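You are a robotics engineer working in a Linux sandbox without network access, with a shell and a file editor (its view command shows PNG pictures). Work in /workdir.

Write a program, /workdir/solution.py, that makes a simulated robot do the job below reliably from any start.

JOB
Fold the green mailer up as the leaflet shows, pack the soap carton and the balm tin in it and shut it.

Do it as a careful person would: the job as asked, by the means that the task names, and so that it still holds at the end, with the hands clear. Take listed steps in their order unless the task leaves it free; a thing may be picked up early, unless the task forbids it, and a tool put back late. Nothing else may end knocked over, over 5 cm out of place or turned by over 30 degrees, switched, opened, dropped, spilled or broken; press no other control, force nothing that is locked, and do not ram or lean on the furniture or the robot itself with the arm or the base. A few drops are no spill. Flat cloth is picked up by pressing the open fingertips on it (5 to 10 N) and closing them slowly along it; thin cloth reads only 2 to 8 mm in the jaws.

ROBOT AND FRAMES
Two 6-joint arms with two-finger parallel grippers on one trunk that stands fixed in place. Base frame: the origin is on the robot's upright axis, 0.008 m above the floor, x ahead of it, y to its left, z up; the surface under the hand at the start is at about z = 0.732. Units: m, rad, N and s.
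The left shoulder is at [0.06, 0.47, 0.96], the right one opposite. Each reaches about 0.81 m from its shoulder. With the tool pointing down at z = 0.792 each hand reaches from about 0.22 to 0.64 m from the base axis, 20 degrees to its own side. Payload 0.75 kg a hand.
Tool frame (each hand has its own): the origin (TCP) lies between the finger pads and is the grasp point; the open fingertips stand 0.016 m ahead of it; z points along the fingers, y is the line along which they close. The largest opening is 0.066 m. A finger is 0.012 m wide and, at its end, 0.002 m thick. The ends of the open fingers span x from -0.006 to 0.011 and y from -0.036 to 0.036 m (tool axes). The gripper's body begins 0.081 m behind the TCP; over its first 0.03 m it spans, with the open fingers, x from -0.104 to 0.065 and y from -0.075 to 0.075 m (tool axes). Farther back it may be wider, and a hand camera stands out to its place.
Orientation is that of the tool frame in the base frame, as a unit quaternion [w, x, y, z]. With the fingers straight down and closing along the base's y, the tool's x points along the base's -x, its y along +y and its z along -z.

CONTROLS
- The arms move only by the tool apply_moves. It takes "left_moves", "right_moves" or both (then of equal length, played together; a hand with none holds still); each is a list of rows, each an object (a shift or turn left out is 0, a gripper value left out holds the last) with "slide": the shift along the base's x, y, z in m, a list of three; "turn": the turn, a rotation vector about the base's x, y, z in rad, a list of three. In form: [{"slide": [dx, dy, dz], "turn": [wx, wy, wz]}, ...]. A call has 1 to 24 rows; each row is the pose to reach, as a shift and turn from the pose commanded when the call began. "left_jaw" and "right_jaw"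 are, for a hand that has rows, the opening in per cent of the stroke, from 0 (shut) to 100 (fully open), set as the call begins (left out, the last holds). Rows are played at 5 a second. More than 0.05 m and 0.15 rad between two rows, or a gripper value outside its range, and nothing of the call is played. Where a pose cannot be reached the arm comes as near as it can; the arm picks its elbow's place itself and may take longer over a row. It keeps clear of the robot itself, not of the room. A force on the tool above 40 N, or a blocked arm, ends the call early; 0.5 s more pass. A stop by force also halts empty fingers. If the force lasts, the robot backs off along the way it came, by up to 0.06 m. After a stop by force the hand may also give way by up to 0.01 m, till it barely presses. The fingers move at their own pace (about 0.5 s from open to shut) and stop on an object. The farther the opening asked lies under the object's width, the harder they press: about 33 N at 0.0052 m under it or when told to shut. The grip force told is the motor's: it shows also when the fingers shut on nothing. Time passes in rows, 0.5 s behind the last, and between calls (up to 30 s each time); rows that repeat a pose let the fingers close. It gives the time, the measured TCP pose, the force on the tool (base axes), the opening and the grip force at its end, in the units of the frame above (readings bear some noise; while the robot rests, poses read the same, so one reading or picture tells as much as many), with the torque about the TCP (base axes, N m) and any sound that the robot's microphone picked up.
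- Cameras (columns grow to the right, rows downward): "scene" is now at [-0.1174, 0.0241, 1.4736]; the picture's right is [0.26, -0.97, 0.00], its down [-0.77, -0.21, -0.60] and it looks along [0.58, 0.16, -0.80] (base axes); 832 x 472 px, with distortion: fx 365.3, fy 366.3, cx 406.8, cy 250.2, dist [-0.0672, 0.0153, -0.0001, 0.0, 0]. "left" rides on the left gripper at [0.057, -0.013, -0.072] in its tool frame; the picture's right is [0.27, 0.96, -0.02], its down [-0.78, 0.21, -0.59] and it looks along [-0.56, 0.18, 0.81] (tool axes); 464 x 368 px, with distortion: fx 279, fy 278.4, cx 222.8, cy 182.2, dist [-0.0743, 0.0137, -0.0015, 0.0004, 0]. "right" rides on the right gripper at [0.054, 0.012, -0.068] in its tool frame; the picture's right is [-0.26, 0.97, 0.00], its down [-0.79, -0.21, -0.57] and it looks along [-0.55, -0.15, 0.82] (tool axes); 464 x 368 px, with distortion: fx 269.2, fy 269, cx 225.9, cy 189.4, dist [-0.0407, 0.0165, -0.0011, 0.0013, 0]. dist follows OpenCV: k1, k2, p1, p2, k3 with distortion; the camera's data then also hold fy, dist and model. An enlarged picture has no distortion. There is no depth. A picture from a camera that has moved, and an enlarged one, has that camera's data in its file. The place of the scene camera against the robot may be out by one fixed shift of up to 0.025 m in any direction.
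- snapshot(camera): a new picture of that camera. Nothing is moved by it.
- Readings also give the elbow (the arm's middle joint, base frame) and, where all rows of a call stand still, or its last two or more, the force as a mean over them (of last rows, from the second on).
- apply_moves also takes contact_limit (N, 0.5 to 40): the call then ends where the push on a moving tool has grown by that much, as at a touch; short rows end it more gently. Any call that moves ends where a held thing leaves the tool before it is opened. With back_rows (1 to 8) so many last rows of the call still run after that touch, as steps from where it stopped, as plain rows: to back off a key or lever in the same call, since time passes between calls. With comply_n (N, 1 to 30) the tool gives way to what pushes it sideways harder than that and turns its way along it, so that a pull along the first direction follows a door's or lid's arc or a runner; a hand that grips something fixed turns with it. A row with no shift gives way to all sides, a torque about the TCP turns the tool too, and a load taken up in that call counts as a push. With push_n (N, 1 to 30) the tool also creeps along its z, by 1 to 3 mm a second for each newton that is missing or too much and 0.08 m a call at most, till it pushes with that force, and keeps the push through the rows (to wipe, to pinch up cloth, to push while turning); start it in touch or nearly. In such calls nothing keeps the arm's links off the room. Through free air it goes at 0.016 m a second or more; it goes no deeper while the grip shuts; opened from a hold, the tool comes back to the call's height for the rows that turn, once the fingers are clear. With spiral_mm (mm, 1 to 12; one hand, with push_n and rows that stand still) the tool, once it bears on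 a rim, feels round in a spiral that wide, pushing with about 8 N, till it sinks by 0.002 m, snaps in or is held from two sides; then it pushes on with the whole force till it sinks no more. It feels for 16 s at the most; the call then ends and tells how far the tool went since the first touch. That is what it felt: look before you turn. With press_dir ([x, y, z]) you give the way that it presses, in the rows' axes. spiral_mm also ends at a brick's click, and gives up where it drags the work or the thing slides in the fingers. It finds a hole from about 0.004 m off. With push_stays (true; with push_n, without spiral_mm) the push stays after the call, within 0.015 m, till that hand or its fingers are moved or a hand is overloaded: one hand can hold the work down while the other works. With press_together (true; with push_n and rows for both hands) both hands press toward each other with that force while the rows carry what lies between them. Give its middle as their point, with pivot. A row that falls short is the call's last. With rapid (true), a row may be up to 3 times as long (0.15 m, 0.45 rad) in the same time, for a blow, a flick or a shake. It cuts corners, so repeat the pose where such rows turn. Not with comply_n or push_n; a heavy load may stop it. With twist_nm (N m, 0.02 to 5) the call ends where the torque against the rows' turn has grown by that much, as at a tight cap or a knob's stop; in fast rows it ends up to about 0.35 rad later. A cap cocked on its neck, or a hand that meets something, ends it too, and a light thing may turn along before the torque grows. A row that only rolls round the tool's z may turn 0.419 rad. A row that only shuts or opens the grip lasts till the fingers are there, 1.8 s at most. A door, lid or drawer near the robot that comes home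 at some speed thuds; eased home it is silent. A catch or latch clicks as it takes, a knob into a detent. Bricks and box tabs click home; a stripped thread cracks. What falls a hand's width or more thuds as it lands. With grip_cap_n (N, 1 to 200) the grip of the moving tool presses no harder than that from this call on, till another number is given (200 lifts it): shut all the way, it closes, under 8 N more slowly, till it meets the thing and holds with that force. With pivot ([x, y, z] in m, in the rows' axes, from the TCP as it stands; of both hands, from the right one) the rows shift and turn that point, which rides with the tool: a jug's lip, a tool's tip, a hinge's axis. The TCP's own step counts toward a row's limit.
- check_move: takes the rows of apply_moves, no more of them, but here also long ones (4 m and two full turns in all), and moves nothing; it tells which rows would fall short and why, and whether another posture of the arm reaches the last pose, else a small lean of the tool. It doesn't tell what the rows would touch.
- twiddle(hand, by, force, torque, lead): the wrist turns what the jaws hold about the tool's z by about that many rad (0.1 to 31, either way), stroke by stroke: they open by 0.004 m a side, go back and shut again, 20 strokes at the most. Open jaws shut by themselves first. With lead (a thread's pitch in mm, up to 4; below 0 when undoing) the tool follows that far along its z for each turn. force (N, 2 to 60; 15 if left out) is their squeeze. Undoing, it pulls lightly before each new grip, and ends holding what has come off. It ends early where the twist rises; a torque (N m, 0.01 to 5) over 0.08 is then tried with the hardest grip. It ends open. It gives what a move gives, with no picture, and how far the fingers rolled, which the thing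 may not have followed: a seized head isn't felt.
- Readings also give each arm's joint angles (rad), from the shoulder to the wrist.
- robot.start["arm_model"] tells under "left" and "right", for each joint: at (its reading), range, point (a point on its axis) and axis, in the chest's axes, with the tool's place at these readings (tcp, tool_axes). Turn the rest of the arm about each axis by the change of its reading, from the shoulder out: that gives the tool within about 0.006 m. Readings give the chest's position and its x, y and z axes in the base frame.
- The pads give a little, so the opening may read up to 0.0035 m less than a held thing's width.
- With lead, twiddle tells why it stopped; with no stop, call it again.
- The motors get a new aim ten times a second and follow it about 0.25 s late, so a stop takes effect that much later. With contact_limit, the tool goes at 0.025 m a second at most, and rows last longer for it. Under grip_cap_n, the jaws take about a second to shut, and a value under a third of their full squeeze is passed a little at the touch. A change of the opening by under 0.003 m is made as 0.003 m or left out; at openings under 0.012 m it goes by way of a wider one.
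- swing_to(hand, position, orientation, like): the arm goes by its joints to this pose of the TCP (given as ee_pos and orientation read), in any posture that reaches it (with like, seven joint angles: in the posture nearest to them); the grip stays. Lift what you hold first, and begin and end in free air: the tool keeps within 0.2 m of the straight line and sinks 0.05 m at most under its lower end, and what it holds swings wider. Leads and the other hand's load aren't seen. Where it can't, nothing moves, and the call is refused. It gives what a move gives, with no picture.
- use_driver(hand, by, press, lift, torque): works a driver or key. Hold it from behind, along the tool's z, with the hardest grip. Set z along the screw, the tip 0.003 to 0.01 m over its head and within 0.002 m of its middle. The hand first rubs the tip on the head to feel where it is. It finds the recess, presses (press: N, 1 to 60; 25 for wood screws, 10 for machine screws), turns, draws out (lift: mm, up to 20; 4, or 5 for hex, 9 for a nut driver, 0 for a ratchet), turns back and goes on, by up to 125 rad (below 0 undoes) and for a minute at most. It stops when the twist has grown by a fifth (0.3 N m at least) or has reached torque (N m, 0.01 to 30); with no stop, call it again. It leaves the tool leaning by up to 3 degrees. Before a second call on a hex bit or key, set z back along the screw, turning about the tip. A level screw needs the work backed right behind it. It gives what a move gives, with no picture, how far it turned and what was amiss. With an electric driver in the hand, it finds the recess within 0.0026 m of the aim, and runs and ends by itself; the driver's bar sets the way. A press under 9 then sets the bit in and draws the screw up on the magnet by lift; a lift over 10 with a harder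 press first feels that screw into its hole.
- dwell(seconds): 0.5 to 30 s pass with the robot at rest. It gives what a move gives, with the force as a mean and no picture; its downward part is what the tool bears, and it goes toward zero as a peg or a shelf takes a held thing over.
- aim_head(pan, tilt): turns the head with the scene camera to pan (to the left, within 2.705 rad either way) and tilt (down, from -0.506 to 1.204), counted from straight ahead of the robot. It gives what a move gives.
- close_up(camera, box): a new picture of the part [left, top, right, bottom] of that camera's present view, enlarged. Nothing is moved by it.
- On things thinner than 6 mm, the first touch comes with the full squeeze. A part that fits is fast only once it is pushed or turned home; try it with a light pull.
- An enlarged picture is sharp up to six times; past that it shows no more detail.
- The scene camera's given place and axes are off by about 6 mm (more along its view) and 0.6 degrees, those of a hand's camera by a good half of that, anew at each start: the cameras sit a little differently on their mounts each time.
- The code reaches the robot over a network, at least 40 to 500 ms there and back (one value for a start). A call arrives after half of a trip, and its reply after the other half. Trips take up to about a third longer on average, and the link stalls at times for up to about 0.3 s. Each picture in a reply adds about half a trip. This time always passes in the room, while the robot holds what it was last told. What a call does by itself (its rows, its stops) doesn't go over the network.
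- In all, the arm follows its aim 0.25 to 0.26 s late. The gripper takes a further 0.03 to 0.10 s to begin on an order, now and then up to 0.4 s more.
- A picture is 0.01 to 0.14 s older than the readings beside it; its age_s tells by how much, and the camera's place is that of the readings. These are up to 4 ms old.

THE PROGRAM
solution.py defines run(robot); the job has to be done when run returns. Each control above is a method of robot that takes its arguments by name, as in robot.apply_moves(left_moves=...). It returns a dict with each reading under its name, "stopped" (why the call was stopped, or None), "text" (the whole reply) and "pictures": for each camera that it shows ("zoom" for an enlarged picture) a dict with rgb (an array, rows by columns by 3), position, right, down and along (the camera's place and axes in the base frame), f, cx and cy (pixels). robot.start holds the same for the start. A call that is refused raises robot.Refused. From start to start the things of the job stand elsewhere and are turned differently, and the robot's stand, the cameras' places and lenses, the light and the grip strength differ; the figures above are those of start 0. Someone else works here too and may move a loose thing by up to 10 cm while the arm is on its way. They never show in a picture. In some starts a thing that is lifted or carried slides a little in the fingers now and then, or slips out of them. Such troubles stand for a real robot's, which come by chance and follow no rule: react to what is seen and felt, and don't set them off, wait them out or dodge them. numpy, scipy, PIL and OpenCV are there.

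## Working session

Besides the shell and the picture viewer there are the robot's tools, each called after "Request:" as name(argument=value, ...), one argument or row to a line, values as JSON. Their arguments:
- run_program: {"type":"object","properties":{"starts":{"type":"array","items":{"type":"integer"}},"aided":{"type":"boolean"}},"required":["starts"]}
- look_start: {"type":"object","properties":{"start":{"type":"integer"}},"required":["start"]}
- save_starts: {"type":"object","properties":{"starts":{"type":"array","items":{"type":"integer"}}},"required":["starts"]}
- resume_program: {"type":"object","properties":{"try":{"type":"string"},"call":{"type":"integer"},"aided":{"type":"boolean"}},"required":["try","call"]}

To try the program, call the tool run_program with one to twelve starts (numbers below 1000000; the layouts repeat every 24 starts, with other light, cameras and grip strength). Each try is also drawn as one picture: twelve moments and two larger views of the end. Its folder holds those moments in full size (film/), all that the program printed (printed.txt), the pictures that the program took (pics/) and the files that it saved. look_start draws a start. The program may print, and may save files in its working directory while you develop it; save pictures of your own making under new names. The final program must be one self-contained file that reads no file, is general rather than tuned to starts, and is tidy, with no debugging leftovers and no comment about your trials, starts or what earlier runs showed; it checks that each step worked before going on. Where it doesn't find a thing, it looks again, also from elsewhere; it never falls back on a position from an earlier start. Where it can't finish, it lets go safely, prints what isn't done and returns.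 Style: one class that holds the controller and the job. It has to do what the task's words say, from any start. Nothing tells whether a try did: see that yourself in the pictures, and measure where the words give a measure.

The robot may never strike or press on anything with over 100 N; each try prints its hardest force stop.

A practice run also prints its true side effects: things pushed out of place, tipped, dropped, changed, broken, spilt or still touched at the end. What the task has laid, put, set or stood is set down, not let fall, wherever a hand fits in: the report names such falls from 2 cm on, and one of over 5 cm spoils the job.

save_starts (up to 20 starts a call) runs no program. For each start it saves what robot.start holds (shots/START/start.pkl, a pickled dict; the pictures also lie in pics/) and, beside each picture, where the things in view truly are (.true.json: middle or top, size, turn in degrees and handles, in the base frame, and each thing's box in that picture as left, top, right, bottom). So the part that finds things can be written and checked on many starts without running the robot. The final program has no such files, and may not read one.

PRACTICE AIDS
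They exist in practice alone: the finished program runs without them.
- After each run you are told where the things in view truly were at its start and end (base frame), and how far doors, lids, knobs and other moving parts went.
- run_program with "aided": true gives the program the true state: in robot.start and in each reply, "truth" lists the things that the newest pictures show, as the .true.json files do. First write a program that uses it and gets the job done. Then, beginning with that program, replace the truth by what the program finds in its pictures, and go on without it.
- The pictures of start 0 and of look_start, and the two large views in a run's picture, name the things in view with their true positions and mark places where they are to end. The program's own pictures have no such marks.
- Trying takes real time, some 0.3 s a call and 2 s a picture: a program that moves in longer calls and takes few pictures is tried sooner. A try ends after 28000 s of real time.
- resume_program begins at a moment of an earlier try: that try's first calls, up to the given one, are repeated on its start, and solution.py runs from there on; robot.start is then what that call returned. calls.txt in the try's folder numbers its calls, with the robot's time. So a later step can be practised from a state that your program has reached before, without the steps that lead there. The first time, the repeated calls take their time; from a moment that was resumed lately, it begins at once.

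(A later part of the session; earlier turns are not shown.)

```bash
cd /workdir && cat src/b_core.py
```

```text
class MailerPacker:
    """Keeps one estimate of the mailer and of the robot's own errors, and works from it."""

    def __init__(self, robot):
        self.robot = robot
        self.reading = robot.start
        self.state = np.zeros(82)
        self.state[POSE] = 0, 0, 732, 0
        self.cov = np.diag(np.r_[100, 100, 15, 30, [.1] * 16, [15] * 3, [.012] * 3,
                                 ([2.5, 2.5, 3.5] + [.005] * 3) * 2, [1] * 44] ** 2.)
        self.scene = robot.start['pictures']['scene']
        self.goal, self.command, self.joints, self.drift, self.trim = {}, {}, {}, {}, {}
        for hand in SIDE:
            self.trim[hand] = np.zeros(6)
            self.resume(hand)

    # Estimate

    def read_pose(self, hand):
        return (np.array(self.reading[hand + '_ee_pos']) * 1000,
                Rotation.from_quat(np.roll(self.reading[hand + '_orientation'], -1)).as_matrix())

    def true_pose(self, hand):
        p, R = self.read_pose(hand)
        error = error_modes(hand, p, R) @ self.state[ARM[hand]]
        return p + error[:3], rot(error[3:]) @ R

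    def opening(self, hand):
        return self.reading[hand + '_gripper_width'] * 1000

    def fold(self, name):
        return self.state[CREASE[name]]

    def box_axes(self):
        return rot(Z * rad(self.state[3]))

    def world(self, point):
        return self.state[:3] + self.box_axes() @ point

    def local(self, point):
        return (point - self.state[:3]) @ self.box_axes()

    def panel(self, name, point):
        """Where a point of the flat blank now is in the mailer's frame, and its panel's axes."""
        R, t = (part[NAMES.index(name)] for part in panel_frames(np.zeros(4), self.state[FOLDS]))
        return R @ point + t, R

    def view(self, camera, pic):
        """A picture, its camera's place and axes as a function of the state, and the parts of the state in that."""
        eye, axes = np.array(pic['position']) * 1000, np.c_[pic['right'], pic['down'], pic['along']]
        if camera == 'scene':
            return pic, lambda x: (eye + x[SCENE[:3]], rot(x[SCENE[3:]]) @ axes), SCENE
        p, R = self.read_pose(camera)
        modes = error_modes(camera, p, R)

        def place(x):
            error, mount = modes @ x[ARM[camera]], x[MOUNT[camera]]
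            tool = rot(error[3:]) @ R
            return p + error[:3] + tool @ ((eye - p) @ R + mount[:3]), tool @ rot(mount[3:]) @ R.T @ axes
        return pic, place, np.r_[MOUNT[camera], ARM[camera]]

    def picture(self, camera):
        return self.view(camera, self.robot.snapshot(camera=camera)['pictures'][camera])

    def close_up(self, points, margin):
        eye, axes = self.view('scene', self.scene)[1](self.state)
        pixels = project(self.scene, (points - eye) @ axes)
        size = self.scene['rgb'].shape[1::-1]
        box = np.r_[np.clip(pixels.min(0) - margin, 0, size), np.clip(pixels.max(0) + margin, 0, size)]
        return self.view('scene', self.robot.close_up(camera='scene', box=box.astype(int).tolist())['pictures']['zoom'])

    def update(self, match, parts, reaches):
        """Robust iterated Kalman update; match(reach) seeks edges and gives their misfit as a function of the state."""
        prior, known = self.state.copy(), np.linalg.inv(self.cov)
        for reach in reaches:
            misfit = match(reach)
            start, r = self.state.copy(), misfit(self.state)
            J = np.zeros((len(r), len(start)))
            for i in parts:
                J[:, i] = (misfit(start + 1e-5 * np.eye(len(start))[i]) - r) / 1e-5
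            for scale in np.linspace(reach / 3, reach / 6, 5):
                weight = 1 / (1 + ((r + J @ (self.state - start)) / scale) ** 2) / (reach / 3) ** 2
                total = known + (J.T * weight) @ J
                self.state = start - np.linalg.solve(total, (J.T * weight) @ r + known @ (start - prior))
        self.cov = np.linalg.inv(total)
        return np.abs(misfit(self.state)) < 1.2

    def fit_fingers(self, hand, pic):
        """Finds how the hand's camera sits on its mount from the open fingers' outlines."""
        p, R = self.read_pose(hand)
        eye, axes = (np.array(pic['position']) * 1000 - p) @ R, R.T @ np.c_[pic['right'], pic['down'], pic['along']]
        edges = FINGER_EDGES + Y * self.opening(hand) / 2
        edges = np.r_[edges, edges[:, ::-1] * [1, -1, 1]]
        along = np.repeat(edges[:, 1] - edges[:, 0], 8, 0)
        points = np.repeat(edges[:, 0], 8, 0) + along * np.tile(np.linspace(.12, .88, 8), len(edges))[:, None]

        def pixels(x, points):
            return project(pic, (points - eye - x[MOUNT[hand][:3]]) @ rot(x[MOUNT[hand][3:]]) @ axes)

        def match(reach):
            at = pixels(self.state, points)
            normal = unit((pixels(self.state, points + .01 * along) - at)[:, ::-1] * [-1, 1])
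            steps = np.arange(-reach - 1, reach + 1.1, .5)
            light = sample(smooth(pic).max(2), at[:, None] + steps[:, None] * normal[:, None])
            rise = light[:, 4:] - light[:, :-4]
            seen = at + peak(rise / (40 + np.minimum.accumulate(light[:, ::-1], 1)[:, :3:-1]), rise, steps[2:-2])[:, None] * normal
            return lambda x: ((pixels(x, points) - seen) * normal).sum(1)
        return self.update(match, MOUNT[hand], (25, 20, 10, 5, 3)).mean() > .7

    def fit_mailer(self, views, reaches):
        def match(reach):
            frames = panel_frames(self.state[POSE], self.state[FOLDS])
            edges = [find_edges(pic, frames, *place(self.state), reach) for pic, place, _ in views]

            def misfit(x):
                frames, rows = panel_frames(x[POSE], x[FOLDS]), []
                for (pic, place, _), (k, seen, normal) in zip(views, edges):
                    eye, axes = place(x)
                    rows.append(((project(pic, (rim_points(frames, eye, k)[0] - eye) @ axes) - seen) * normal).sum(1))
                return np.concatenate(rows)
            return misfit
        before = self.state, self.cov
        fits = self.update(match, np.unique(np.concatenate([POSE, FOLDS] + [view[2] for view in views])), reaches)
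        if fits.sum() < max(25, .55 * len(fits)):
            self.state, self.cov = before
            return False
        return True

    def seek_mailer(self, turns):
        """Searches the table for the place where the mailer, folded as it is, covers the most green."""
        pic, place, _ = view = self.picture('scene')
        eye, axes = place(self.state)
        score = card_score(smooth(pic))
        R, t = panel_frames(np.zeros(4), self.state[FOLDS])
        k, y, x = np.nonzero(STENCIL[:, 14::16, 14::16])
        points = np.einsum('nij,nj->ni', R[k], np.c_[x * 16 - 336, y * 16 - 336, 0 * k]) + t[k]
        spots = np.array([(x, y, self.state[2]) for x in range(150, 620, 12) for y in range(-250, 480, 12)])
        sums = np.array([sample(score, project(pic, (spots[:, None] + points @ rot(Z * rad(turn)).T - eye) @ axes)).sum(1)
                         for turn in turns])
        turn, spot = np.unravel_index(sums.argmax(), sums.shape)
        self.state[POSE] = *spots[spot], turns[turn]
        self.expect(shift=30)
        return self.fit_mailer([view], (12, 8, 5, 3))

    def expect(self, folds=None, spread=10, shift=3):
        """Notes what a step should have done to the creases, and that the mailer may have slid."""
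        for name, angle in (folds or {}).items():
            self.state[CREASE[name]] = angle
            self.cov[CREASE[name], CREASE[name]] += spread ** 2
        self.cov[POSE, POSE] += np.square([shift, shift, 0, shift / 2])

    def look(self, *cameras, reaches=(24, 16, 10, 6, 4, 3)):
        frames = panel_frames(self.state[POSE], self.state[FOLDS])
        views = []
        for camera in cameras or ['scene']:
            if camera == 'scene':
                views.append(self.close_up(rim_points(frames, Z)[0], 20))
            else:
                self.cov[ARM[camera][:6], ARM[camera][:6]] += .3 ** 2
                views.append(self.picture(camera))
        return self.fit_mailer(views, reaches)

    # Motion

    def at(self, point, pointing, closing, finger=0., force=(0, 0, 0)):
        """The pose that puts the fingertips (or the one at tool y = finger) at a point of the mailer's frame."""
        z = unit(pointing)
        y = unit(closing - z * (z @ closing))
        R = self.box_axes() @ np.c_[np.cross(y, z), y, z]
        return self.world(point) - R @ (FINGERTIP + finger * Y), R, self.box_axes() @ force

    def posture(self, hand, p, R):
        """The joint readings at which the tool truly has this pose."""
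        error = np.zeros(6)
        for _ in range(2):
            error = error_modes(hand, p - error[:3], rot(-error[3:]) @ R) @ self.state[ARM[hand]]
        return inverse(hand, p - error[:3], rot(-error[3:]) @ R)

    def order(self, hand, p, R, force):
        """The command that brings the soft joints to this pose and presses there with this force."""
        q = self.posture(hand, p, R)
        J = forward(hand, q)[2]
        q = q + self.trim[hand] + force @ J[:3] / STIFFNESS
        self.drift[hand] = np.clip(self.drift[hand] + (q - self.joints[hand]) / .003, -1, 1)
        self.joints[hand] = q
        return forward(hand, q + STICTION * self.drift[hand] + SAG * J[2])[:2]

    def resume(self, hand):
        """Takes up the hand where it stands."""
        self.goal[hand] = *self.true_pose(hand), np.zeros(3)
        self.joints[hand], self.drift[hand] = inverse(hand, *self.read_pose(hand)) + self.trim[hand], np.zeros(6)
        self.command[hand] = self.order(hand, *self.goal[hand])

    def move(self, ways, speed=120., jaws=None, **options):
        """Takes each hand through its poses, in step with the other."""
        rows = {hand: [] for hand in ways}
        for k in range(max(map(len, ways.values()))):
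            legs = {}
            for hand, way in ways.items():
                (p, R, force), (p0, R0, force0) = way[min(k, len(way) - 1)], self.goal[hand]
                legs[hand] = p - p0, rotvec(R @ R0.T), force - force0
            n = 1 + int(5 * (np.linalg.norm(list(legs.values()), axis=2) / [speed, min(.6, speed / 120), 25]).max())
            for hand, (shift, turn, push) in legs.items():
                p, R, force = self.goal[hand]
                for s in np.arange(1, n + 1) / n:
                    self.goal[hand] = p + s * shift, rot(s * turn) @ R, force + s * push
                    rows[hand].append(self.order(hand, *self.goal[hand]))
        for first in range(0, max(map(len, rows.values())), 24):
            for hand in rows:
                part, (p0, R0) = rows[hand][first:first + 24], self.command[hand]
                options[hand + '_moves'] = [{'slide': ((p - p0) / 1000).tolist(), 'turn': rotvec(R @ R0.T).tolist()}
                                            for p, R in part]
                self.command[hand] = part[-1]
                if jaws is not None:
                    options[hand + '_jaw'] = 100 * jaws / STROKE
            self.reading = self.robot.apply_moves(**options)
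            if self.reading['stopped'] or 'out of reach' in self.reading['text']:
                for hand in rows:
                    self.resume(hand)
                raise RuntimeError(f"a move was cut short ({self.reading['stopped'] or 'out of reach'})")

    def go(self, hand, *way, **options):
        self.move({hand: way or [self.goal[hand]]}, **options)

    def settle(self, hand, *way, **options):
        """Moves through free air and trims out what the joints lag behind."""
        self.go(hand, *way, **options)
        self.trim[hand] += .8 * (self.posture(hand, *self.goal[hand][:2]) - inverse(hand, *self.read_pose(hand)))

    def swing(self, hand, pose, **options):
        """Goes to a pose by the joints."""
        a, b = inverse(hand, *self.goal[hand][:2]), inverse(hand, *pose[:2])
        way = [(*forward(hand, q)[:2], 0 * Z) for q in np.linspace(a, b, int(np.abs(b - a).max() / .08) + 2)[1:]]
        self.settle(hand, *way, speed=200, **options)

    def shifted(self, hand, shift):
        return self.goal[hand][0] + self.box_axes() @ shift, self.goal[hand][1], 0 * Z
```

```bash
cd /workdir && cat src/c_job.py src/z_dev.py
```

```text
    def margin(self, hand, pose):
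        """How far the joints stay from their ends at this pose."""
        q = inverse(hand, *pose[:2])
        return min((q - JOINT_LOW).min(), (JOINT_HIGH - q).min())

    def radial(self, hand, point):
        """The level direction, in the mailer's axes, from the hand's shoulder to a point."""
        return unit((point - self.local(SHOULDER[hand])) * [1, 1, 0])

    # The job

    def calibrate(self):
        if not self.seek_mailer(np.arange(-180, 180, 8)):
            raise RuntimeError('the mailer was not found')
        for hand in SIDE:
            self.fit_fingers(hand, self.robot.start['pictures'][hand])
            self.look(hand, reaches=(40, 30, 20, 12, 6, 3))
        for hand, s in SIDE.items():
            home = self.goal[hand]
            out = self.radial(hand, 60 * Y)
            span = (60 * Y - self.local(SHOULDER[hand])) @ out
            point = 60 * Y + out * (np.clip(span - 90, 300, 540) - span)
            for height, turn, lean in ((160, 0, 0), (140, 35, 25), (140, -35, -25)):
                ahead = rot(Z * rad(turn)) @ out
                across = np.cross(Z, ahead)
                self.swing(hand, self.at(point + height * Z, toward(toward(-Z, out, 10), across, lean), across), jaws=STROKE)
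                self.look(hand, reaches=(40, 30, 20, 12, 6, 3))
            self.park(hand)

    def park(self, hand):
        self.swing(hand, (np.array([330., 110 - 330 * SIDE[hand], 960]), np.c_[-X, Y, -Z], 0 * Z))

    def drag(self, hand, point, shift):
        out = self.radial(hand, point)
        for lean in range(0, 60, 10):
            axes = toward(-Z, out, lean), np.cross(Z, out)
            if self.margin(hand, self.at(point, *axes)) > .1:
                break
        self.swing(hand, self.at(point + 40 * Z, *axes), jaws=0)
        self.go(hand, self.at(point, *axes), self.at(point, *axes, force=-12 * Z), self.at(point + shift, *axes, force=-12 * Z),
                self.at(point + shift + 3 * Z, *axes), self.at(point + shift + 40 * Z, *axes), speed=50)
        self.state[:3] = self.world(shift)
        self.expect(shift=15)

    def carry(self, hands, x, y, turn):
        """Slides the gripped mailer over the table."""
        if isinstance(hands, str):
            hands = [hands]
        held = {hand: (self.local(self.goal[hand][0]), self.box_axes().T @ self.goal[hand][1]) for hand in hands}
        ways = {hand: [] for hand in hands}
        for self.state[POSE] in np.linspace(self.state[POSE], [x, y, self.state[2], turn], 6):
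            for hand, (p, R) in held.items():
                ways[hand].append((self.world(p), self.box_axes() @ R, 0 * Z))
        self.move(ways, speed=60)
        self.expect(shift=10)

    def brace(self, hand, point, pointing, closing):
        """Holds the mailer down with shut fingertips."""
        self.swing(hand, self.at(point + 70 * Z - 40 * pointing, pointing, closing), jaws=0)
        self.settle(hand, self.at(point + 15 * Z, pointing, closing))
        self.go(hand, self.at(point, pointing, closing), self.at(point, pointing, closing, force=-12 * Z), speed=40)

    def jaws(self, hand, width, cap=200):
        self.go(hand, *[self.goal[hand]] * 4, jaws=width, grip_cap_n=cap)

    def withdraw(self, hand, back=50, up=120):
        """Draws the fingers back along themselves, then lifts the hand."""
        shift = -back * self.goal[hand][1][:, 2] @ self.box_axes()
        self.go(hand, self.shifted(hand, 3 * Z), self.shifted(hand, shift), self.shifted(hand, shift + up * Z))

    def lift_flap(self, hand, name, crease, out, width, closing, angle, lean=0, most=48):
        """Lifts a flat flap: one finger presses on its crease, the other on its edge, and the hand tips over."""
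        def pose(tilt, height=0, press=0, gap=STROKE):
            pointing = toward(toward(-Z, np.cross(Z, out), lean), out, tilt)
            return self.at(crease + out * place + (3 + height) * Z, pointing, closing, -gap / 2 * (closing @ out), -press * Z)
        place = -3
        self.swing(hand, pose(0, 90), jaws=STROKE)
        for _ in range(8):
            self.look('scene', hand)
            rest = self.fold(name)
            place = max(-3, width * np.cos(rad(rest)) + 4 - STROKE)
            if rest > angle:
                return pose
            self.settle(hand, pose(-2, 70), pose(-2, 10), speed=80)
            self.go(hand, pose(-2), pose(-2, press=12), speed=30)
            gap = width * np.cos(rad(rest)) - place
            self.go(hand, *[pose(-2, press=12, gap=gap)] * 3, jaws=gap - 20, grip_cap_n=7)
            gap = self.opening(hand)
            self.go(hand, *[pose(tilt, press=12, gap=gap) for tilt in np.linspace(10, most, 4)])
            if rest > 15:
                self.robot.dwell(seconds=5)
            self.go(hand, *[pose(most, 8, gap=gap)] * 4, jaws=min(STROKE, gap + 20))
            self.go(hand, pose(most - 10, 40), pose(0, 70), jaws=STROKE)
            self.expect({name: rest + 17}, spread=15, shift=6)
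        raise RuntimeError(f'the {name} flap would not come up')

    def seize(self, hand, pose):
        """Shuts the fingers on a lifted flap, which stands it upright."""
        self.settle(hand, pose(0, 70), pose(0, 10), speed=80)
        self.go(hand, pose(0), pose(0, press=10), speed=30)
        for gap in (54, 42, 32, 22, 12, 0):
            self.go(hand, *[pose(0, press=10, gap=gap)] * 3, jaws=gap, grip_cap_n=8)
        self.jaws(hand, 0)

    def wall_grip(self, hand, wall, angle, x, slope, back=0):
        """The pose that holds a wall's rim from the hand's own side, the wall standing at this angle."""
        s, out = SIDE[hand], OUTWARD[wall]
        up = toward(out, Z, angle)
        pointing = toward(-s * X, -up, slope)
        return self.at(56.5 * out + 1.5 * Z + s * x * X + 39 * up - back * pointing, pointing, s * np.cross(X, up))

    def turned(self, hand, point, axis, degrees, press=0):
        """The way on which the hand turns about an axis through a point of the mailer's frame."""
        p, R, _ = self.goal[hand]
        point, axis = self.world(point), self.box_axes() @ axis
        turns = [rot(axis * rad(angle)) for angle in np.linspace(0, degrees, int(abs(degrees) / 10) + 2)[1:]]
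        return [(point + turn @ (p - point), turn @ R, -press * Z) for turn in turns]

    def take_wall(self, hand, wall, least, x, slope):
        """Grips a wall's rim and stands the wall upright."""
        angle = max(self.fold(wall), least)
        self.swing(hand, self.wall_grip(hand, wall, angle, x, slope, 80), jaws=50)
        self.look('scene', hand)
        self.settle(hand, self.wall_grip(hand, wall, angle, x, slope, 40))
        self.go(hand, self.wall_grip(hand, wall, angle, x, slope), speed=60)
        self.jaws(hand, 0)
        self.bend_wall(hand, wall, 90 - angle)
        self.expect({wall: 90}, shift=6)

    def bend_wall(self, hand, wall, degrees):
        out = OUTWARD[wall]
        self.go(hand, *self.turned(hand, 56.5 * out + 1.5 * Z, np.cross(out, Z), degrees, 2), speed=70)

    def fold_ear(self, hand, wall, most):
        """Sweeps an ear round with shut fingertips, so far past square that it springs back to square."""
        name, side, out = f'{hand} {wall} ear', SIDE[hand] * X, OUTWARD[wall]
        hinge, axes = self.panel(wall, 90 * side + 88 * out)
        inward = axes[:, 2]

        def pose(angle, radius=39):
            point = hinge + radius * toward(side, inward, angle) + 4 * toward(side, inward, angle - 90)
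            ahead = toward(-side, out, np.interp(angle, (30, 100), (0, 42 if wall == 'back' else 8)))
            return self.at(point, toward(ahead, -Z, 47), np.cross(Z, ahead))
        p, R, force = pose(-28, 45)
        self.swing(hand, (p - 70 * R[:, 2] + 20 * Z, R, force), jaws=0)
        self.settle(hand, (p - 35 * R[:, 2], R, force))
        self.go(hand, pose(-28, 45), *map(pose, np.linspace(0, most, 11)), speed=70)
        self.peek()
        self.robot.dwell(seconds=8)
        self.go(hand, *map(pose, np.linspace(most, 60, 6)), pose(35, 75), speed=70)
        self.expect({name: .6 * most})

    def side_pose(self, hand, point, slope, gap, press=0):
        """The pose for work on a side wall, with the lower or inner fingertip at the point."""
        pointing = toward(toward(-SIDE[hand] * X, -Z, slope), Y, 25 * max(0, slope / 45 - 1))
        return self.at(point, pointing, np.cross(Y, pointing), SIDE[hand] * gap / 2, -press * Z)

    def under_side(self, hand, angle, slope=28, gap=0):
        side = SIDE[hand] * X
        return self.side_pose(hand, 95 * side + 95 * toward(side, Z, angle), slope, gap)

    def lift_side(self, hand):
        """The other hand tips the mailer, so that this one gets under the side flap and bends it up."""
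        side, vise = SIDE[hand] * X, OTHER[hand]
        level = self.goal[vise]
        self.swing(hand, self.side_pose(hand, 255 * side + 70 * Z, 28, 0), jaws=0)
        self.go(vise, *self.turned(vise, -93 * side, np.cross(side, Z), 15))
        self.settle(hand, self.side_pose(hand, 225 * side + 35 * Z, 28, 0))
        self.go(hand, self.under_side(hand, 20), speed=60)
        self.go(vise, level, speed=40)
        self.go(hand, self.under_side(hand, 35), self.under_side(hand, 50), speed=60)
        self.go(hand, self.under_side(hand, 60, 35, STROKE), self.under_side(hand, 75, 45, STROKE), jaws=STROKE)

    def roll_side(self, hand):
        """Stands a side wall up, rolls its inner half over the ears and pinches it there."""
        side = SIDE[hand] * X
        way = [self.side_pose(hand, 88 * side + 66 * Z + 38 * toward(Z, -side, angle), slope, STROKE)
               for angle, slope in ((30, 65), (60, 78), (90, 90), (115, 90))]
        self.go(hand, self.under_side(hand, 90, 55, STROKE), *way, self.side_pose(hand, 57 * side + 32 * Z, 90, STROKE), speed=45)
        for gap, height in ((54, 20), (44, 13), (30, 13), (14, 13), (0, 13)):
            self.go(hand, *[self.side_pose(hand, 90 * side + height * Z, 90, 0)] * 3, jaws=gap, grip_cap_n=200)
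        self.go(hand, self.side_pose(hand, 90 * side + 12 * Z, 90, 0, 22), speed=30)
        self.go(hand, self.side_pose(hand, 90 * side + 10 * Z, 90, 0))


import pickle, base64, zlib, traceback
SHORT = {'left': 'L', 'right': 'R', 'front': 'f', 'back': 'b', 'wall': '', 'ear': 'E', 'outer': 'o', 'inner': 'i', 'top': 't', 'lid': 'lid', 'wing': 'W', 'tuck': 'tuck', 'flap': ''}
short = lambda n: ''.join(SHORT[w] for w in n.replace('lid wing', 'wing').split())
KEEP = 'state cov goal command joints drift trim'.split()


class Spy:
    def __init__(s, robot):
        s.r = robot; s.n = 0; s.T = {}; s.now = {}; s.start = robot.start; s.Refused = robot.Refused; s.note(robot.start)

    def note(s, r):
        if r.get('truth'): s.now = {}
        for t in r.get('truth', []):
            s.T[t['name']] = t
            if 'now' in t and 'mailer' in t['name']: s.now[short(t['name'][13:])] = t['now']

    def __getattr__(s, name):
        def f(**k):
            r = getattr(s.r, name)(**k); s.n += 1; s.note(r); return r
        return f


class Dev(MailerPacker):
    verbose = True; only = ()

    def __init__(s, robot):
        spy = Spy(robot); s.log = open('log.txt', 'w'); s.rec = []
        if SAVED:
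            s.__dict__.update(pickle.loads(zlib.decompress(base64.b64decode(SAVED)))); s.robot = spy; spy.n = s.calls
        else:
            super().__init__(spy)

    def P(s, *a): print(s.robot.n, *a, file=s.log, flush=True)

    def mark(s, name):
        s.calls = s.robot.n; d = {k: v for k, v in s.__dict__.items() if k not in ('robot', 'log', 'rec')}
        d['scene'] = dict(s.scene, rgb=s.scene['rgb'] * 0); d['reading'] = dict(s.reading, pictures={}, truth=[], arm_model=0)
        open(f'mark_{name}.txt', 'w').write(base64.b64encode(zlib.compress(pickle.dumps(d))).decode()); s.P('=====', name)

    def truth(s):
        m = s.robot.T.get('green mailer')
        if not m: return ''
        return 'M%d,%d,%d,t%d ' % (m['centre'][0] * 1000, m['centre'][1] * 1000, m['yaw'], m['tilt']) + ' '.join(f'{k}={v:.0f}' for k, v in sorted(s.robot.now.items()) if abs(v) >= 3 and (not s.only or k in s.only))

    def move(s, ways, **k):
        try: super().move(ways, **k)
        finally:
            f = lambda v: ','.join('%d' % round(x) for x in v); t = ''
            for h in ways:
                p, R = s.true_pose(h); c, C, _ = s.goal[h]; a = s.local(p + R @ FINGERTIP)
                t += f"{h[0]} {f(a)} e{f(a - s.local(c + C @ FINGERTIP))} F{f(s.reading[h + '_contact_force'] @ s.box_axes())} w{s.opening(h):.0f} g{s.reading[h + '_grasp_force']:.0f} "
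            extra = [l[:110] for l in s.reading['text'].split('\n') if any(w in l for w in ('sound', 'stopped', 'short', 'heard', 'click', 'reach'))]
            if s.verbose or extra: s.P(t + s.truth(), *extra)

    cheat = False

    def expect(s, folds=None, **k):
        if s.cheat and folds: folds = {n: s.robot.now.get(short(n), a) for n, a in folds.items()}
        super().expect(folds, **k)

    def update(s, *a):
        s.fits = super().update(*a); return s.fits

    def fit_mailer(s, views, reaches):
        before = s.state.copy(), s.cov.copy(); ok = super().fit_mailer(views, reaches); frames = panel_frames(s.state[POSE], s.state[FOLDS])
        for i, (pic, place, _) in enumerate(views):
            eye, axes = place(s.state); im = pic['rgb'][..., ::-1].copy()
            for uv in project(pic, (rim_points(frames, eye)[0] - eye) @ axes): cv2.circle(im, tuple(np.int32(uv + .5)), 1, (0, 0, 255), -1)
            for uv in find_edges(pic, frames, eye, axes, 3)[1]: cv2.circle(im, tuple(np.int32(uv + .5)), 1, (255, 0, 0), -1)
            cv2.imwrite(f'fit_{s.robot.n:03d}_{i}.jpg', im)
            s.rec.append(dict(n=s.robot.n, pic=dict(pic, rgb=cv2.imencode('.jpg', pic['rgb'])[1]), eye=eye, axes=axes, before=before, after=s.state.copy(), now=dict(s.robot.now)))
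        sd = np.sqrt(np.diag(s.cov))
        s.P('  fit' if ok else '  NOFIT', f'{s.fits.sum()}/{len(s.fits)}', '%.0f,%.0f,%.0f,%.0f' % tuple(s.state[POSE]),
            ' '.join(f'{short(n)}={s.fold(n):.0f}' + ('?' if sd[i] > 3 else '') for n, i in CREASE.items() if abs(s.fold(n)) >= 3), '|', s.truth())
        return ok

    def peek(s):
        s.close_up(np.array([s.world(np.array(p)) for p in ((-170, -80, 0), (170, -80, 0), (-170, 80, 150), (170, 80, 150))]), 5)


def run(robot):
    np.set_printoptions(precision=2, suppress=True, linewidth=200)
    d = Dev(robot)
    try: job(d)
    except RuntimeError as e: d.P('ERR', e)
    except Exception: d.P(traceback.format_exc()[-700:])
    finally: pickle.dump(d.rec, open('rec.pkl', 'wb'))
```

```bash
cd /workdir && ls jobs dev tmp | head -120 && for j in j1 j2 j3 j6 j7 j12 j16 j17 j19; do echo "#### $j"; cat jobs/$j.py; done
```

```text
dev:
dry.py
e1.py
e2.py
e3.py
e4.py
e5.py
e6.py
e7.py
e8.py
flat.py
geo.py
lg
lib0.py
plot.py
sheet.py

jobs:
j1.py
j10.py
j11.py
j12.py
j13.py
j14.py
j15.py
j16.py
j17.py
j18.py
j19.py
j2.py
j3.py
j4.py
j5.py
j6.py
j7.py
j8.py
j9.py
none.py

tmp:
D.pkl
E.pkl
fing.py
fit2.py
fit3.py
fit_001_0.jpg
fit_002_0.jpg
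fit_003_0.jpg
fitm.py
g.py
id.py
k1.py
k2.py
kp.py
lay.py
lay2.py
log.txt
m.png
mark_cal.txt
ortho.png
ortho.py
ortho2.py
pnp.py
rec.pkl
t1.py
top.py
v.py
#### j1
def job(d):
    d.verbose = False
    d.calibrate(); d.mark('cal'); d.verbose = True
    d.drag('left', np.array([0, 90, 3.]), d.local(np.array([275, 240, d.state[2]])))
    d.park('left'); d.look(); d.mark('drag')
    h = 'left'; hinge = np.array([0, 229.5, 0]); u = Y; w = 56.5
    A = lambda tilt, z=3, F=0, gap=66: d.at(hinge + u * (w + 4 - 66) + z * Z, toward(-Z, u, tilt), u, -gap / 2, -F * Z)
    d.swing(h, A(-1.5, 50), jaws=66); d.look(h)
    d.settle(h, A(-1.5, 12), speed=50); d.look(h); d.mark('above')
    d.go(h, A(-1.5), A(-1.5, F=10), speed=30); d.look(h)
    d.go(h, A(-1.5, F=10, gap=60), jaws=40, grip_cap_n=6); g = d.opening(h); d.look(h)
    for t in (10, 25, 50): d.go(h, A(t, F=10, gap=g), speed=40)
    d.peek()
    for t in (25, 0): d.go(h, A(t, F=10, gap=g), speed=40)
    d.peek()
#### j2
def flip(d, h, hinge, u, w, sg, tilts, F=14, cap=7, speed=100, t0=-2):
    A = lambda tilt, z=3, F=0, gap=66: d.at(hinge + u * (w + 4 - 66) + z * Z, toward(-Z, u, tilt), u * sg, -sg * gap / 2, -F * Z)
    d.verbose = False
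    d.swing(h, A(t0, 50), jaws=66); d.look(h)
    for t in tilts:
        d.verbose = False
        d.settle(h, A(t0, 40), A(t0, 10), speed=50)
        d.go(h, A(t0), A(t0, F=F), speed=30)
        d.verbose = True
        d.go(h, A(t0, F=F, gap=62), jaws=40, grip_cap_n=cap); g = d.opening(h); d.P('tilt', np.degrees(d.true_pose(h)[1][2, 1]) * sg)
        d.go(h, *[A(a, F=F, gap=g) for a in np.linspace(0, t, 5)[1:]], speed=speed)
        d.go(h, A(t, 12), A(t, 60), jaws=66); d.peek()
    d.go(h, A(0, 90))


def job(d):
    flip(d, 'left', 229.5 * Y, Y, 56.5, 1, (45, 45, 45)); d.mark('tuck')
    d.expect({'tuck': 40}); d.look()
    flip(d, 'left', -163.1 * X, -X, 62.6, 1, (45, 45))
    d.expect({'left inner': 30}); d.look()
    flip(d, 'right', 163.1 * X, X, 62.6, -1, (45, 45))
#### j3
def job(d):
    h = 'left'; u = Y; sg = 1; hinge = 229.5 * Y
    d.expect({'tuck': 35}); d.look('scene', h)
    A = lambda tilt, z=3, F=0, gap=66: d.at(hinge - 3 * u + z * Z, toward(-Z, u, tilt), u * sg, -sg * gap / 2, -F * Z)
    d.settle(h, A(0, 40), A(0, 10), speed=50)
    d.go(h, A(0), A(0, F=10), speed=30)
    for k in range(4):
        for _ in range(8):
            g = max(0, d.opening(h) - 10)
            d.go(h, A(0, F=10, gap=g), A(0, F=10, gap=g), jaws=g, grip_cap_n=7)
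            if d.opening(h) > g + 4 or g == 0: break
        g = d.opening(h)
        if g < 8: break
        d.go(h, *[A(a, F=10, gap=g) for a in (10, 20, 30, 40, 50)])
        d.robot.dwell(seconds=5); g = d.opening(h)
        d.go(h, *[A(a, F=5, gap=g + 25) for a in (50, 40, 30, 20, 10, 0)], jaws=min(66, g + 25))
    d.peek(); d.mark('grip')
#### j6
def job(d):
    h = 'left'; d.cheat = not hasattr(d, 'dry')
    arc = lambda a: d.at(56.5 * Y + 1.5 * Z + 172 * toward(Y, Z, a), toward(-Z, Y, max(0, a - 40) * .3), Y)
    d.go(h, *[arc(b) for b in [*range(5, 121, 5), 120, 120, *range(115, 54, -5)]], speed=100)
    d.withdraw('right', 60, 10); d.carry(h, 395, 235, -95)
    d.brace('right', np.array([150, 0, 3.]), toward(-X, -Z, 42), -Y)
    d.jaws(h, 50); d.withdraw(h, 70, 10); d.expect({'back': 48, 'tuck': 30, 'lid': 8})
    d.mark('far'); d.verbose = False
    d.lift_flap(h, 'front', np.array([-25, -56.5, 0]), -Y, 63.5, Y, 50, most=46); d.verbose = True
    d.mark('frontup')
    d.take_wall(h, 'front', 68, 25, 90)
    d.withdraw('right', 80, 40); d.bend_wall(h, 'front', 51); d.peek(); d.robot.dwell(seconds=30); d.bend_wall(h, 'front', -51)
    d.carry(h, 375, 228, -112); d.look(); d.mark('front')
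    d.take_wall('right', 'back', 50, 115, 55)
    d.jaws(h, 40); d.withdraw(h, 60, 60); d.park(h); d.look()
    d.bend_wall('right', 'back', 50); d.peek(); d.robot.dwell(seconds=30); d.bend_wall('right', 'back', -50)
    d.look(); d.mark('walls')
    d.jaws('right', 40); d.peek()
#### j7
def job(d):
    d.cheat = not hasattr(d, 'dry')
    d.expect({'front': 82})
    d.take_wall('left', 'front', 80, 40, 50); d.jaws('right', 40); d.withdraw('right', 70, 10); d.expect({'back': 80})
    d.carry('left', 370, 228, -95); d.look(); d.mark('vise')
    d.fold_ear('right', 'back', 150); d.fold_ear('right', 'front', 150); d.withdraw('right', 30, 90); d.look(); d.mark('rears')
    d.take_wall('right', 'front', 80, 40, 48); d.jaws('left', 40); d.withdraw('left', 150, 10)
    d.fold_ear('left', 'back', 150); d.fold_ear('left', 'front', 150); d.withdraw('left', 30, 90); d.look(); d.mark('ears')
#### j12
def job(d):
    d.cheat = not hasattr(d, 'dry'); hand = 'right'; side = X
    def pose(point, slope, gap, F=0):
        pointing = toward(toward(-side, -Z, slope), Y, 25 * max(0, slope / 45 - 1))
        return d.at(point, pointing, np.cross(pointing, -Y), SIDE[hand] * gap / 2, -F * Z)
    rising = lambda angle, slope: pose(95 * side + 95 * toward(side, Z, angle), slope, 66)
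    rolling = lambda angle, slope: pose(88 * side + 66 * Z + 38 * toward(Z, -side, angle), slope, STROKE)
    d.verbose = False
    d.go(hand, rising(60, 35), rising(40, 30))
    d.jaws('left', 40); d.withdraw('left', 70, 30); d.expect({'front': 83, 'right outer': 40})
    p, R = d.panel('left back ear', np.array([-113, 95, 0])); lean = 25 - (90 - d.fold('back'))
    G = lambda b: d.at(p - b * toward(-Z, Y, lean), toward(-Z, Y, lean), X)
    d.swing('left', G(60), jaws=40); d.look('scene', 'left')
    d.settle('left', G(40)); d.go('left', G(0), speed=50); d.jaws('left', 0); d.verbose = True
    d.go('left', *d.turned('left', 56.5 * Y + 1.5 * Z, X, 88 - d.fold('back'), 6)); d.mark('ear')
    d.go(hand, rising(60, 35), rising(75, 45), rising(90, 55), speed=50)
    for p in (rolling(30, 65), rolling(60, 78), rolling(90, 90), rolling(115, 90), pose(57 * side + 32 * Z, 90, STROKE)):
        d.go(hand, p, speed=40)
    for gap, height in ((50, 26), (36, 24), (24, 24), (14, 24), (0, 24)):
        d.go(hand, *[pose(90 * side + height * Z, 90, 0)] * 3, jaws=gap)
    d.jaws(hand, 40); d.withdraw(hand, 80, 20); d.go(hand, d.shifted(hand, 80 * X)); d.peek(); d.mark('rside')
#### j16
def job(d):
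    d.cheat = not hasattr(d, 'dry'); d.only = 'Li Lo Lt b f LbE LfE LW lid'.split()
    d.jaws('left', 30); d.withdraw('left', 80, 30)
    d.go('left', d.shifted('left', -120 * X))
    d.expect({'back': 88, 'front': 88, 'right outer': 90, 'right top': 81, 'right inner': 99, 'right front ear': 90, 'right back ear': 90}, spread=1, shift=8); d.look('scene', 'right')
    P = lambda z: d.side_pose('right', 90 * X + 35 * Z + z * toward(Z, -Y, 25), 90, 0)
    d.settle('right', P(70), jaws=40); d.go('right', P(0), speed=60); d.jaws('right', 0); d.carry('right', 372, 120, -90); d.look(); d.mark('rvise')
    d.lift_side('left'); d.peek(); d.mark('leftup')
    d.roll_side('left'); d.mark('lpinch')
    d.jaws('left', 30); d.withdraw('left', 80, 20); d.go('left', d.shifted('left', -80 * X)); d.peek(); d.mark('lside')
#### j17
def pack(d, name, x):
    t = d.robot.T[name]; top = d.local(np.array([*t['centre'][:2], t['foot_top_z'][1]]) * 1000 - [9, 2, 2]); width = t['size'][1] * 1000
    G = lambda point, ahead: d.at(point + 3 * ahead, toward(-Z, ahead, 18), np.cross(ahead, Z))
    turns = [t['yaw'], t['yaw'] + 180] if 'soap' in name else [0, 30, 60, 90]
    ahead = max((rot(Z * rad(a - d.state[3])) @ X for a in turns), key=lambda a: d.margin('right', G(top, a)))
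    d.swing('right', G(top + 90 * Z, ahead), jaws=STROKE)
    d.settle('right', G(top + 20 * Z, ahead)); d.go('right', G(top - 13 * Z, ahead), speed=50)
    d.jaws('right', 0)
    d.go('right', G(top + 70 * Z, ahead)); h = t['size'][2] * 1000 + 3
    d.swing('right', G(x * X - 8 * Y + 100 * Z, Y))
    d.go('right', G(x * X + 40 * Z, Y), G(x * X + 2 * Y + (h - 14) * Z, Y), speed=40); d.peek()
    d.jaws('right', width + 6); d.withdraw('right', 85, 5); d.P(d.robot.T[name])
    if 'soap' in name:
        d.go('right', G(25 * X - 20 * Y + 75 * Z, Y), jaws=0)
        d.go('right', G(25 * X + 12 * Z, Y), G(-8 * X + 12 * Z, Y), G(12 * Z, Y), speed=50); d.withdraw('right', 85, 5)


def hold_lid(d, hand):
    p, R = d.panel('lid', np.array([35 * SIDE[hand], 210, 0]))
    G = lambda b: d.at(p + b * Z, -Z, -SIDE[hand] * Y)
    d.swing(hand, G(100), jaws=STROKE); d.look('scene', hand)
    d.settle(hand, G(85)); d.go(hand, G(0), speed=60); d.jaws(hand, 0)


def fold_wing(d, hand, most):
    side = SIDE[hand] * X
    hinge, axes = d.panel('lid', 81.8 * side + 178 * Y); inward = axes[:, 2]
    pose = lambda angle, radius=40: d.at(hinge + radius * toward(side, inward, angle) + 4 * toward(side, inward, angle - 90), toward(-side, -Z, 25), np.cross(side, Z))
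    p, R, force = pose(-25, 45)
    d.swing(hand, (p - 70 * R[:, 2], R, force), jaws=0)
    d.settle(hand, (p - 35 * R[:, 2], R, force))
    d.go(hand, pose(-25, 45), *map(pose, np.linspace(0, most, 11)), speed=70); d.peek()
    d.robot.dwell(seconds=8)
    d.go(hand, *map(pose, np.linspace(most, 60, 6)), pose(35, 110), speed=70)
    d.expect({hand + ' wing': .6 * most})


def job(d):
    d.cheat = not hasattr(d, 'dry'); d.only = 'LW RW lid tuck'.split()
    pack(d, 'soap carton', -15); pack(d, 'balm tin', 26); d.mark('packed')
    d.verbose = False
    d.go('right', d.shifted('right', 150 * X + 30 * Z)); hold_lid(d, 'left'); d.carry('left', 350, 110, -85); d.look(); d.verbose = True
    fold_wing(d, 'right', 148); d.verbose = False
    d.jaws('left', 50); d.withdraw('left', 90, 5); d.go('left', d.shifted('left', -170 * X))
    d.go('right', d.shifted('right', 100 * Z)); hold_lid(d, 'right'); d.verbose = True
    fold_wing(d, 'left', 148); d.mark('wings')
#### j19
def fold_wing(d, hand, most):
    side = SIDE[hand] * X
    hinge, axes = d.panel('lid', 81.8 * side + 178 * Y); inward = axes[:, 2]
    pose = lambda angle, radius=40: d.at(hinge + radius * toward(side, inward, angle) + 4 * toward(side, inward, angle - 90), toward(-side, -Z, 25), np.cross(side, Z))
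    p, R, force = pose(-25, 45)
    d.swing(hand, (p - 70 * R[:, 2], R, force), jaws=0)
    d.settle(hand, (p - 35 * R[:, 2], R, force))
    d.go(hand, pose(-25, 45), *map(pose, np.linspace(0, most, 11)), speed=70); d.peek()
    d.robot.dwell(seconds=8)
    d.go(hand, *map(pose, np.linspace(most, 60, 6)), pose(35, 110), speed=70)
    d.expect({hand + ' wing': .6 * most})



def lid_point(lid, tuck, r, x, off=0):
    return x * X + 56.5 * Y + 64.6 * Z + 109.9 * toward(Z, -Y, lid) + r * toward(Z, -Y, lid + tuck) + off * toward(Y, Z, lid + tuck)


def lid_grip(d, hand, lid, tuck, r, back=0):
    s = SIDE[hand]; up = toward(Z, -Y, lid + tuck); pointing = toward(-s * X, -up, 52)
    return d.at(lid_point(lid, tuck, r, 32 * s) - back * pointing, pointing, s * np.cross(X, up))


def job(d):
    d.cheat = not hasattr(d, 'dry'); d.only = 'LW RW lid tuck'.split(); d.verbose = False; h = 'right'
    d.go(h, d.shifted(h, 100 * Z))
    d.swing(h, lid_grip(d, h, 4, 0, -20, 105), jaws=STROKE); d.look('scene', h)
    d.settle(h, lid_grip(d, h, 4, 0, -20, 90)); d.go(h, lid_grip(d, h, 4, 0, -20), speed=60); d.verbose = True; d.jaws(h, 0)
    d.carry(h, 370, 115, -92); d.look(); d.mark('rhold')
    fold_wing(d, 'left', 155); d.mark('wings')
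    d.jaws(h, 24); d.go(h, lid_grip(d, h, 4, 0, 28)); d.jaws(h, 0)
    d.go(h, *[lid_grip(d, h, 4 - a / 6, a, 28) for a in range(10, 81, 10)], speed=60); d.peek()
    d.go(h, *[lid_grip(d, h, 0, a, 28) for a in (60, 45)]); d.jaws(h, 30); d.withdraw(h, 60, 20)
    d.expect({'tuck': 45, 'lid': 0}); d.mark('tuck')
    ahead = toward(X, -Y, 22); B = lambda x, y: d.at(np.array([x, y, 35.]), toward(ahead, -Z, 35), np.cross(Z, ahead))
    d.verbose = False; d.swing('left', B(-190, 80), jaws=0); d.look(); d.settle('left', B(-110, 75)); d.go('left', B(-65, 70), B(-65, 61)); d.verbose = True
    out = toward(Y, -X, 35)
    def A(lid, tuck, off=4, r=33):
        return d.at(lid_point(lid, tuck, r, -20, off), toward(out, -Z, np.interp(lid + tuck, (45, 150), (62, 50))), np.cross(Z, out))
    l0, t0 = d.fold('lid'), d.fold('tuck')
    d.swing(h, A(l0, t0, 30), jaws=0); d.mark('above')
    for way in (((l0, t0), (15, 50), (30, 55)), ((40, 65), (46, 80)), ((50, 100), (52, 114)), ((58, 114), (63, 112)), ((68, 108),)):
        d.go(h, *[A(*a) for a in way], speed=40)
    d.peek()
    d.go(h, A(66, 108, 25), A(66, 108, 25, -25), speed=60); d.peek(); d.mark('in')
    T = lambda lid, off=4, F=0: d.at(lid_point(lid, 0, -22, 0, off), toward(out, -Z, 60), np.cross(Z, out), force=-F * Z)
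    d.go(h, T(60, 15)); d.go(h, T(68), T(80), T(90), speed=40); d.go(h, T(90, 2, 10)); d.robot.dwell(seconds=10)
    d.withdraw(h, 10, 100); d.go('left', B(-65, 75), B(-190, 80)); d.robot.dwell(seconds=30); d.park(h); d.peek(); d.park('left')
```

```bash
cd /workdir && cat lg sh.py dry.py; ls runs | tail -8; ls runs/055*; ./lg 200 055
```

```text
#!/bin/bash
d=$(ls -d /workdir/runs/${2:-*}_* | sort | tail -1); cut -c1-${1:-190} $d/log.txt
"sh.py RUN|last PATTERN cols width [slice]"
import sys,glob,os,cv2; sys.path.insert(0,'/workdir/dev'); from sheet import sheet
d=sorted(glob.glob('/workdir/runs/'+('*' if sys.argv[1]=='last' else sys.argv[1]+'_*')))[-1]
fs=sorted(glob.glob(d+'/'+{'fit':'fit_*','zoom':'pics/*zoom*.png','pics':'pics/*.png','film':'film/*'}.get(sys.argv[2],sys.argv[2])))
if len(sys.argv)>5: fs=eval('fs['+sys.argv[5]+']') if ':' in sys.argv[5] else [fs[int(k)] for k in sys.argv[5].split(',')]
sheet([cv2.imread(f) for f in fs],int(sys.argv[3]),int(sys.argv[4]),labels=[os.path.basename(f)[:-4] for f in fs])
"kinematic dry run: python3 dry.py START"
import sys,json,os,itertools,pickle; sys.path.insert(0,'/workdir'); os.chdir('/workdir/tmp')
import solution as S; from solution import *
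PARTS=np.array([((-25,20),(-75,75),(90,115)),((-108,-62),(-23,23),(115,160)),((45,65),(-22,22),(88,108)),((-62,25),(-35,35),(113,240)),((-25,27),(-60,60),(50,90)),((-12,15),(-40,40),(15,50))],float)
PARTS[:,2]=16-PARTS[:,2,::-1]
PP=[np.array(list(itertools.product(*[np.linspace(a,b,max(2,int((b-a)/8))) for a,b in B]))) for B in PARTS]; PTS=np.vstack(PP); BODY=np.vstack(PP[:4])
dist=lambda P,parts:min(np.linalg.norm(P-np.clip(P,B[:,0],B[:,1]),axis=1).min() for B in parts)
class Dry:
    Refused=KeyError
    def __init__(s,i):
        s.start=pickle.load(open(f'/workdir/shots/{i}/start.pkl','rb')); s.start['truth']=json.load(open(f'/workdir/shots/{i}/pics/000_scene.true.json'))['things']; s.moved=False; s.c={}
    def apply_moves(s,**k):
        d=s.d; s.moved=True; r=dict(d.reading)
        for h in SIDE:
            if h+'_moves' not in k: continue
            rows=k[h+'_moves']; p0=d.command[h][0]-1000*np.array(rows[-1]['slide']); R0=rot(rows[-1]['turn']).T@d.command[h][1]; w={}; q0=inverse(h,p0,R0); o=d.goal[OTHER[h]]
            for row in rows:
                p,R=p0+1000*np.array(row['slide'])-7*Z,rot(row['turn'])@R0; q=inverse(h,p,R); P=BODY@R.T+p
                for j in range(6):
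                    if not JOINT_LOW[j]<q[j]<JOINT_HIGH[j]: w[f'q{j}']=round(q[j],2)
                if abs(q-q0).max()>.5: w['jump']=1
                q0=q
                if np.any((P[:,0]<180)&(P[:,2]<843)): w['deck']=1
                if P[:,2].min()<d.state[2]+8: w['table']=round(P[:,2].min()-d.state[2])
                g=dist((PTS[::3]@R.T+p-o[0])@o[1],PARTS)
                if g<15: w['hands']=min(round(g),w.get('hands',99))
            if w: print(d.robot.n+1,h,{a:float(b) for a,b in w.items()},np.degrees(q).round())
            p,R,_=forward(h,d.posture(h,*d.goal[h][:2])); r[h+'_ee_pos']=p/1000; r[h+'_orientation']=np.roll(Rotation.from_matrix(R).as_quat(),1)
            if h+'_jaw' in k: r[h+'_gripper_width']=max(.002,k[h+'_jaw']*.00066)
        return r
    def __getattr__(s,n):
        return lambda **k:dict(s.d.reading,pictures=dict(s.start['pictures'],zoom=s.start['pictures']['scene']))
S.STIFFNESS*=1e6; r=Dry(int(sys.argv[1])); d=r.d=Dev(r); fit=d.fit_mailer
d.look=lambda *a,**k:True; d.require=lambda *a:None; d.dry=True; d.mark=lambda n:print(d.robot.n,"==",n)
job(d); print('calls',d.robot.n)
048_start10
049_start10
050_start10
051_start10
052_start10
053_start10
054_start10
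055_start10
calls.txt
film
film.png
fit_344_0.jpg
fit_344_1.jpg
fit_349_0.jpg
fit_365_0.jpg
log.txt
mark_above.txt
mark_in.txt
mark_rhold.txt
mark_tuck.txt
mark_wings.txt
pics
printed.txt
rec.pkl
solution.py
344   fit 162/220 350,121,733,-84 f=91 b=87 lid=7 tuck=13 LfE=77 LbE=90 Lo=87 Lt=81 Li=99 RfE=90? RbE=90 RW=85? Ro=89 Rt=80 Ri=99 | M359,124,-84,t0 RW=85 lid=5 tuck=6
347 r 32,52,155 e0,2,1 F13,-12,2 w2 g30 M359,124,-84,t0 RW=85 lid=5 tuck=6
348 r 26,45,155 e-6,-5,1 F-18,12,0 w2 g30 M371,124,-92,t0 RW=85 lid=5 tuck=6
349   fit 116/135 363,122,733,-92 f=91 b=87 lid=7 tuck=13 LfE=77 LbE=90 Lo=88 Lt=81 Li=99 RfE=83? RbE=90 RW=85? Ro=89 Rt=80 Ri=99 | M371,124,-92,t0 RW=85 lid=5 tuck=6
349 ===== rhold
350 l -188,79,153 e-4,1,-1 F-1,1,4 w0 g23 M372,123,-92,t0 RW=85 lid=5 tuck=6
351 l -152,78,140 e1,0,1 F-1,2,4 w0 g24 M372,123,-92,t0 RW=85 lid=5 tuck=6
352 l -48,36,121 e-1,1,-1 F-3,-10,5 w0 g24 M381,117,-93,t0 LW=142 RW=85 lid=5 tuck=6
355 l -174,-3,118 e0,1,0 F1,8,-9 w0 g23 M381,117,-93,t0 LW=84 RW=85 lid=5 tuck=6
355 ===== wings
356 r 41,61,154 e2,3,0 F4,-3,-3 w24 g0 M381,117,-93,t0 LW=84 RW=85 lid=5 tuck=6
357 r 32,48,196 e0,1,-7 F-3,2,-7 w24 g0 M381,117,-93,t0 LW=84 RW=85 lid=5 tuck=6
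358 r 32,49,197 e0,2,-6 F-9,7,0 w2 g30 M377,117,-92,t0 LW=84 RW=85 lid=7
359 r 32,48,182 e0,0,-1 F-2,0,3 w2 g30 M403,116,-92,t0 LW=84 RW=85 lid=12 tuck=57
361 r 33,41,191 e1,4,-3 F-4,2,0 w2 g30 M402,114,-93,t2 LW=84 RW=85 lid=13 tuck=30
362 r 33,41,191 e1,4,-3 F-3,2,-7 w30 g0 M402,114,-93,t0 LW=84 RW=85 lid=11 tuck=22
363 r 69,4,246 e0,1,-2 F-2,0,-6 w30 g0 M402,114,-93,t0 LW=84 RW=85 lid=7 tuck=17
363 ===== tuck
365   fit 59/61 366,112,733,-93 f=91 b=87 tuck=30 LfE=77 LbE=90 LW=88 Lo=88 Lt=81 Li=99 RfE=86 RbE=90 RW=85? Ro=89 Rt=80 Ri=99 | M402,114,-93,t0 LW=84 RW=85 lid=7 tuck=17
368 r 20,55,206 e3,1,1 F-2,1,3 w0 g24 M398,86,-101,t0 LW=84 RW=84 lid=11 tuck=20
368 ===== above
369 r -22,-28,164 e-2,3,-2 F-29,8,2 w0 g24 M386,90,-104,t18 LW=87 RW=87 lid=36 tuck=17
370 r -24,-49,122 e-4,3,-3 F-24,6,-1 w0 g24 M386,90,-104,t18 LW=88 RW=88 lid=60 tuck=17
371 r -24,-35,104 e-4,7,3 F16,-4,5 w0 g24 M388,89,-104,t7 LW=89 RW=89 lid=71 tuck=17
372 r -23,-40,83 e-3,8,1 F-2,1,4 w0 g24 M388,89,-104,t0 LW=89 RW=89 lid=81 tuck=17
373 r -24,-45,74 e-4,6,1 F-3,1,5 w0 g24 M388,89,-104,t0 LW=89 RW=89 lid=85 tuck=17
375 r -24,-64,129 e-4,3,-8 F-3,1,-6 w0 g23 M388,89,-104,t0 LW=88 RW=88 lid=62 tuck=17
376 ===== in
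377 r -4,-11,122 e-4,1,0 F19,-7,0 w0 g24 M391,88,-104,t0 LW=88 RW=88 lid=60 tuck=17
378 r -3,-24,72 e-3,7,3 F-2,2,7 w0 g23 M391,88,-104,t0 LW=89 RW=89 lid=88 tuck=13
379 r -3,-24,70 e-3,8,4 F-7,2,20 w0 g23 M391,88,-104,t0 LW=89 RW=89 lid=88
381 r 0,-34,168 e-2,1,-7 F-4,2,-6 w0 g24 M390,88,-104,t0 LW=88 RW=88 lid=56 tuck=7
382 l -191,78,32 e-1,-2,-3 F0,-3,-6 w0 g23 M390,88,-104,t0 LW=88 RW=88 lid=56 tuck=7
384 r 327,-18,214 e-7,6,3 F-8,8,-1 w0 g23 M390,88,-104,t0 LW=88 lid=56 tuck=7
387 l -327,-54,213 e-2,1,2 F0,10,2 w0 g24 M390,88,-104,t0 LW=88 RW=88 lid=56 tuck=7
```

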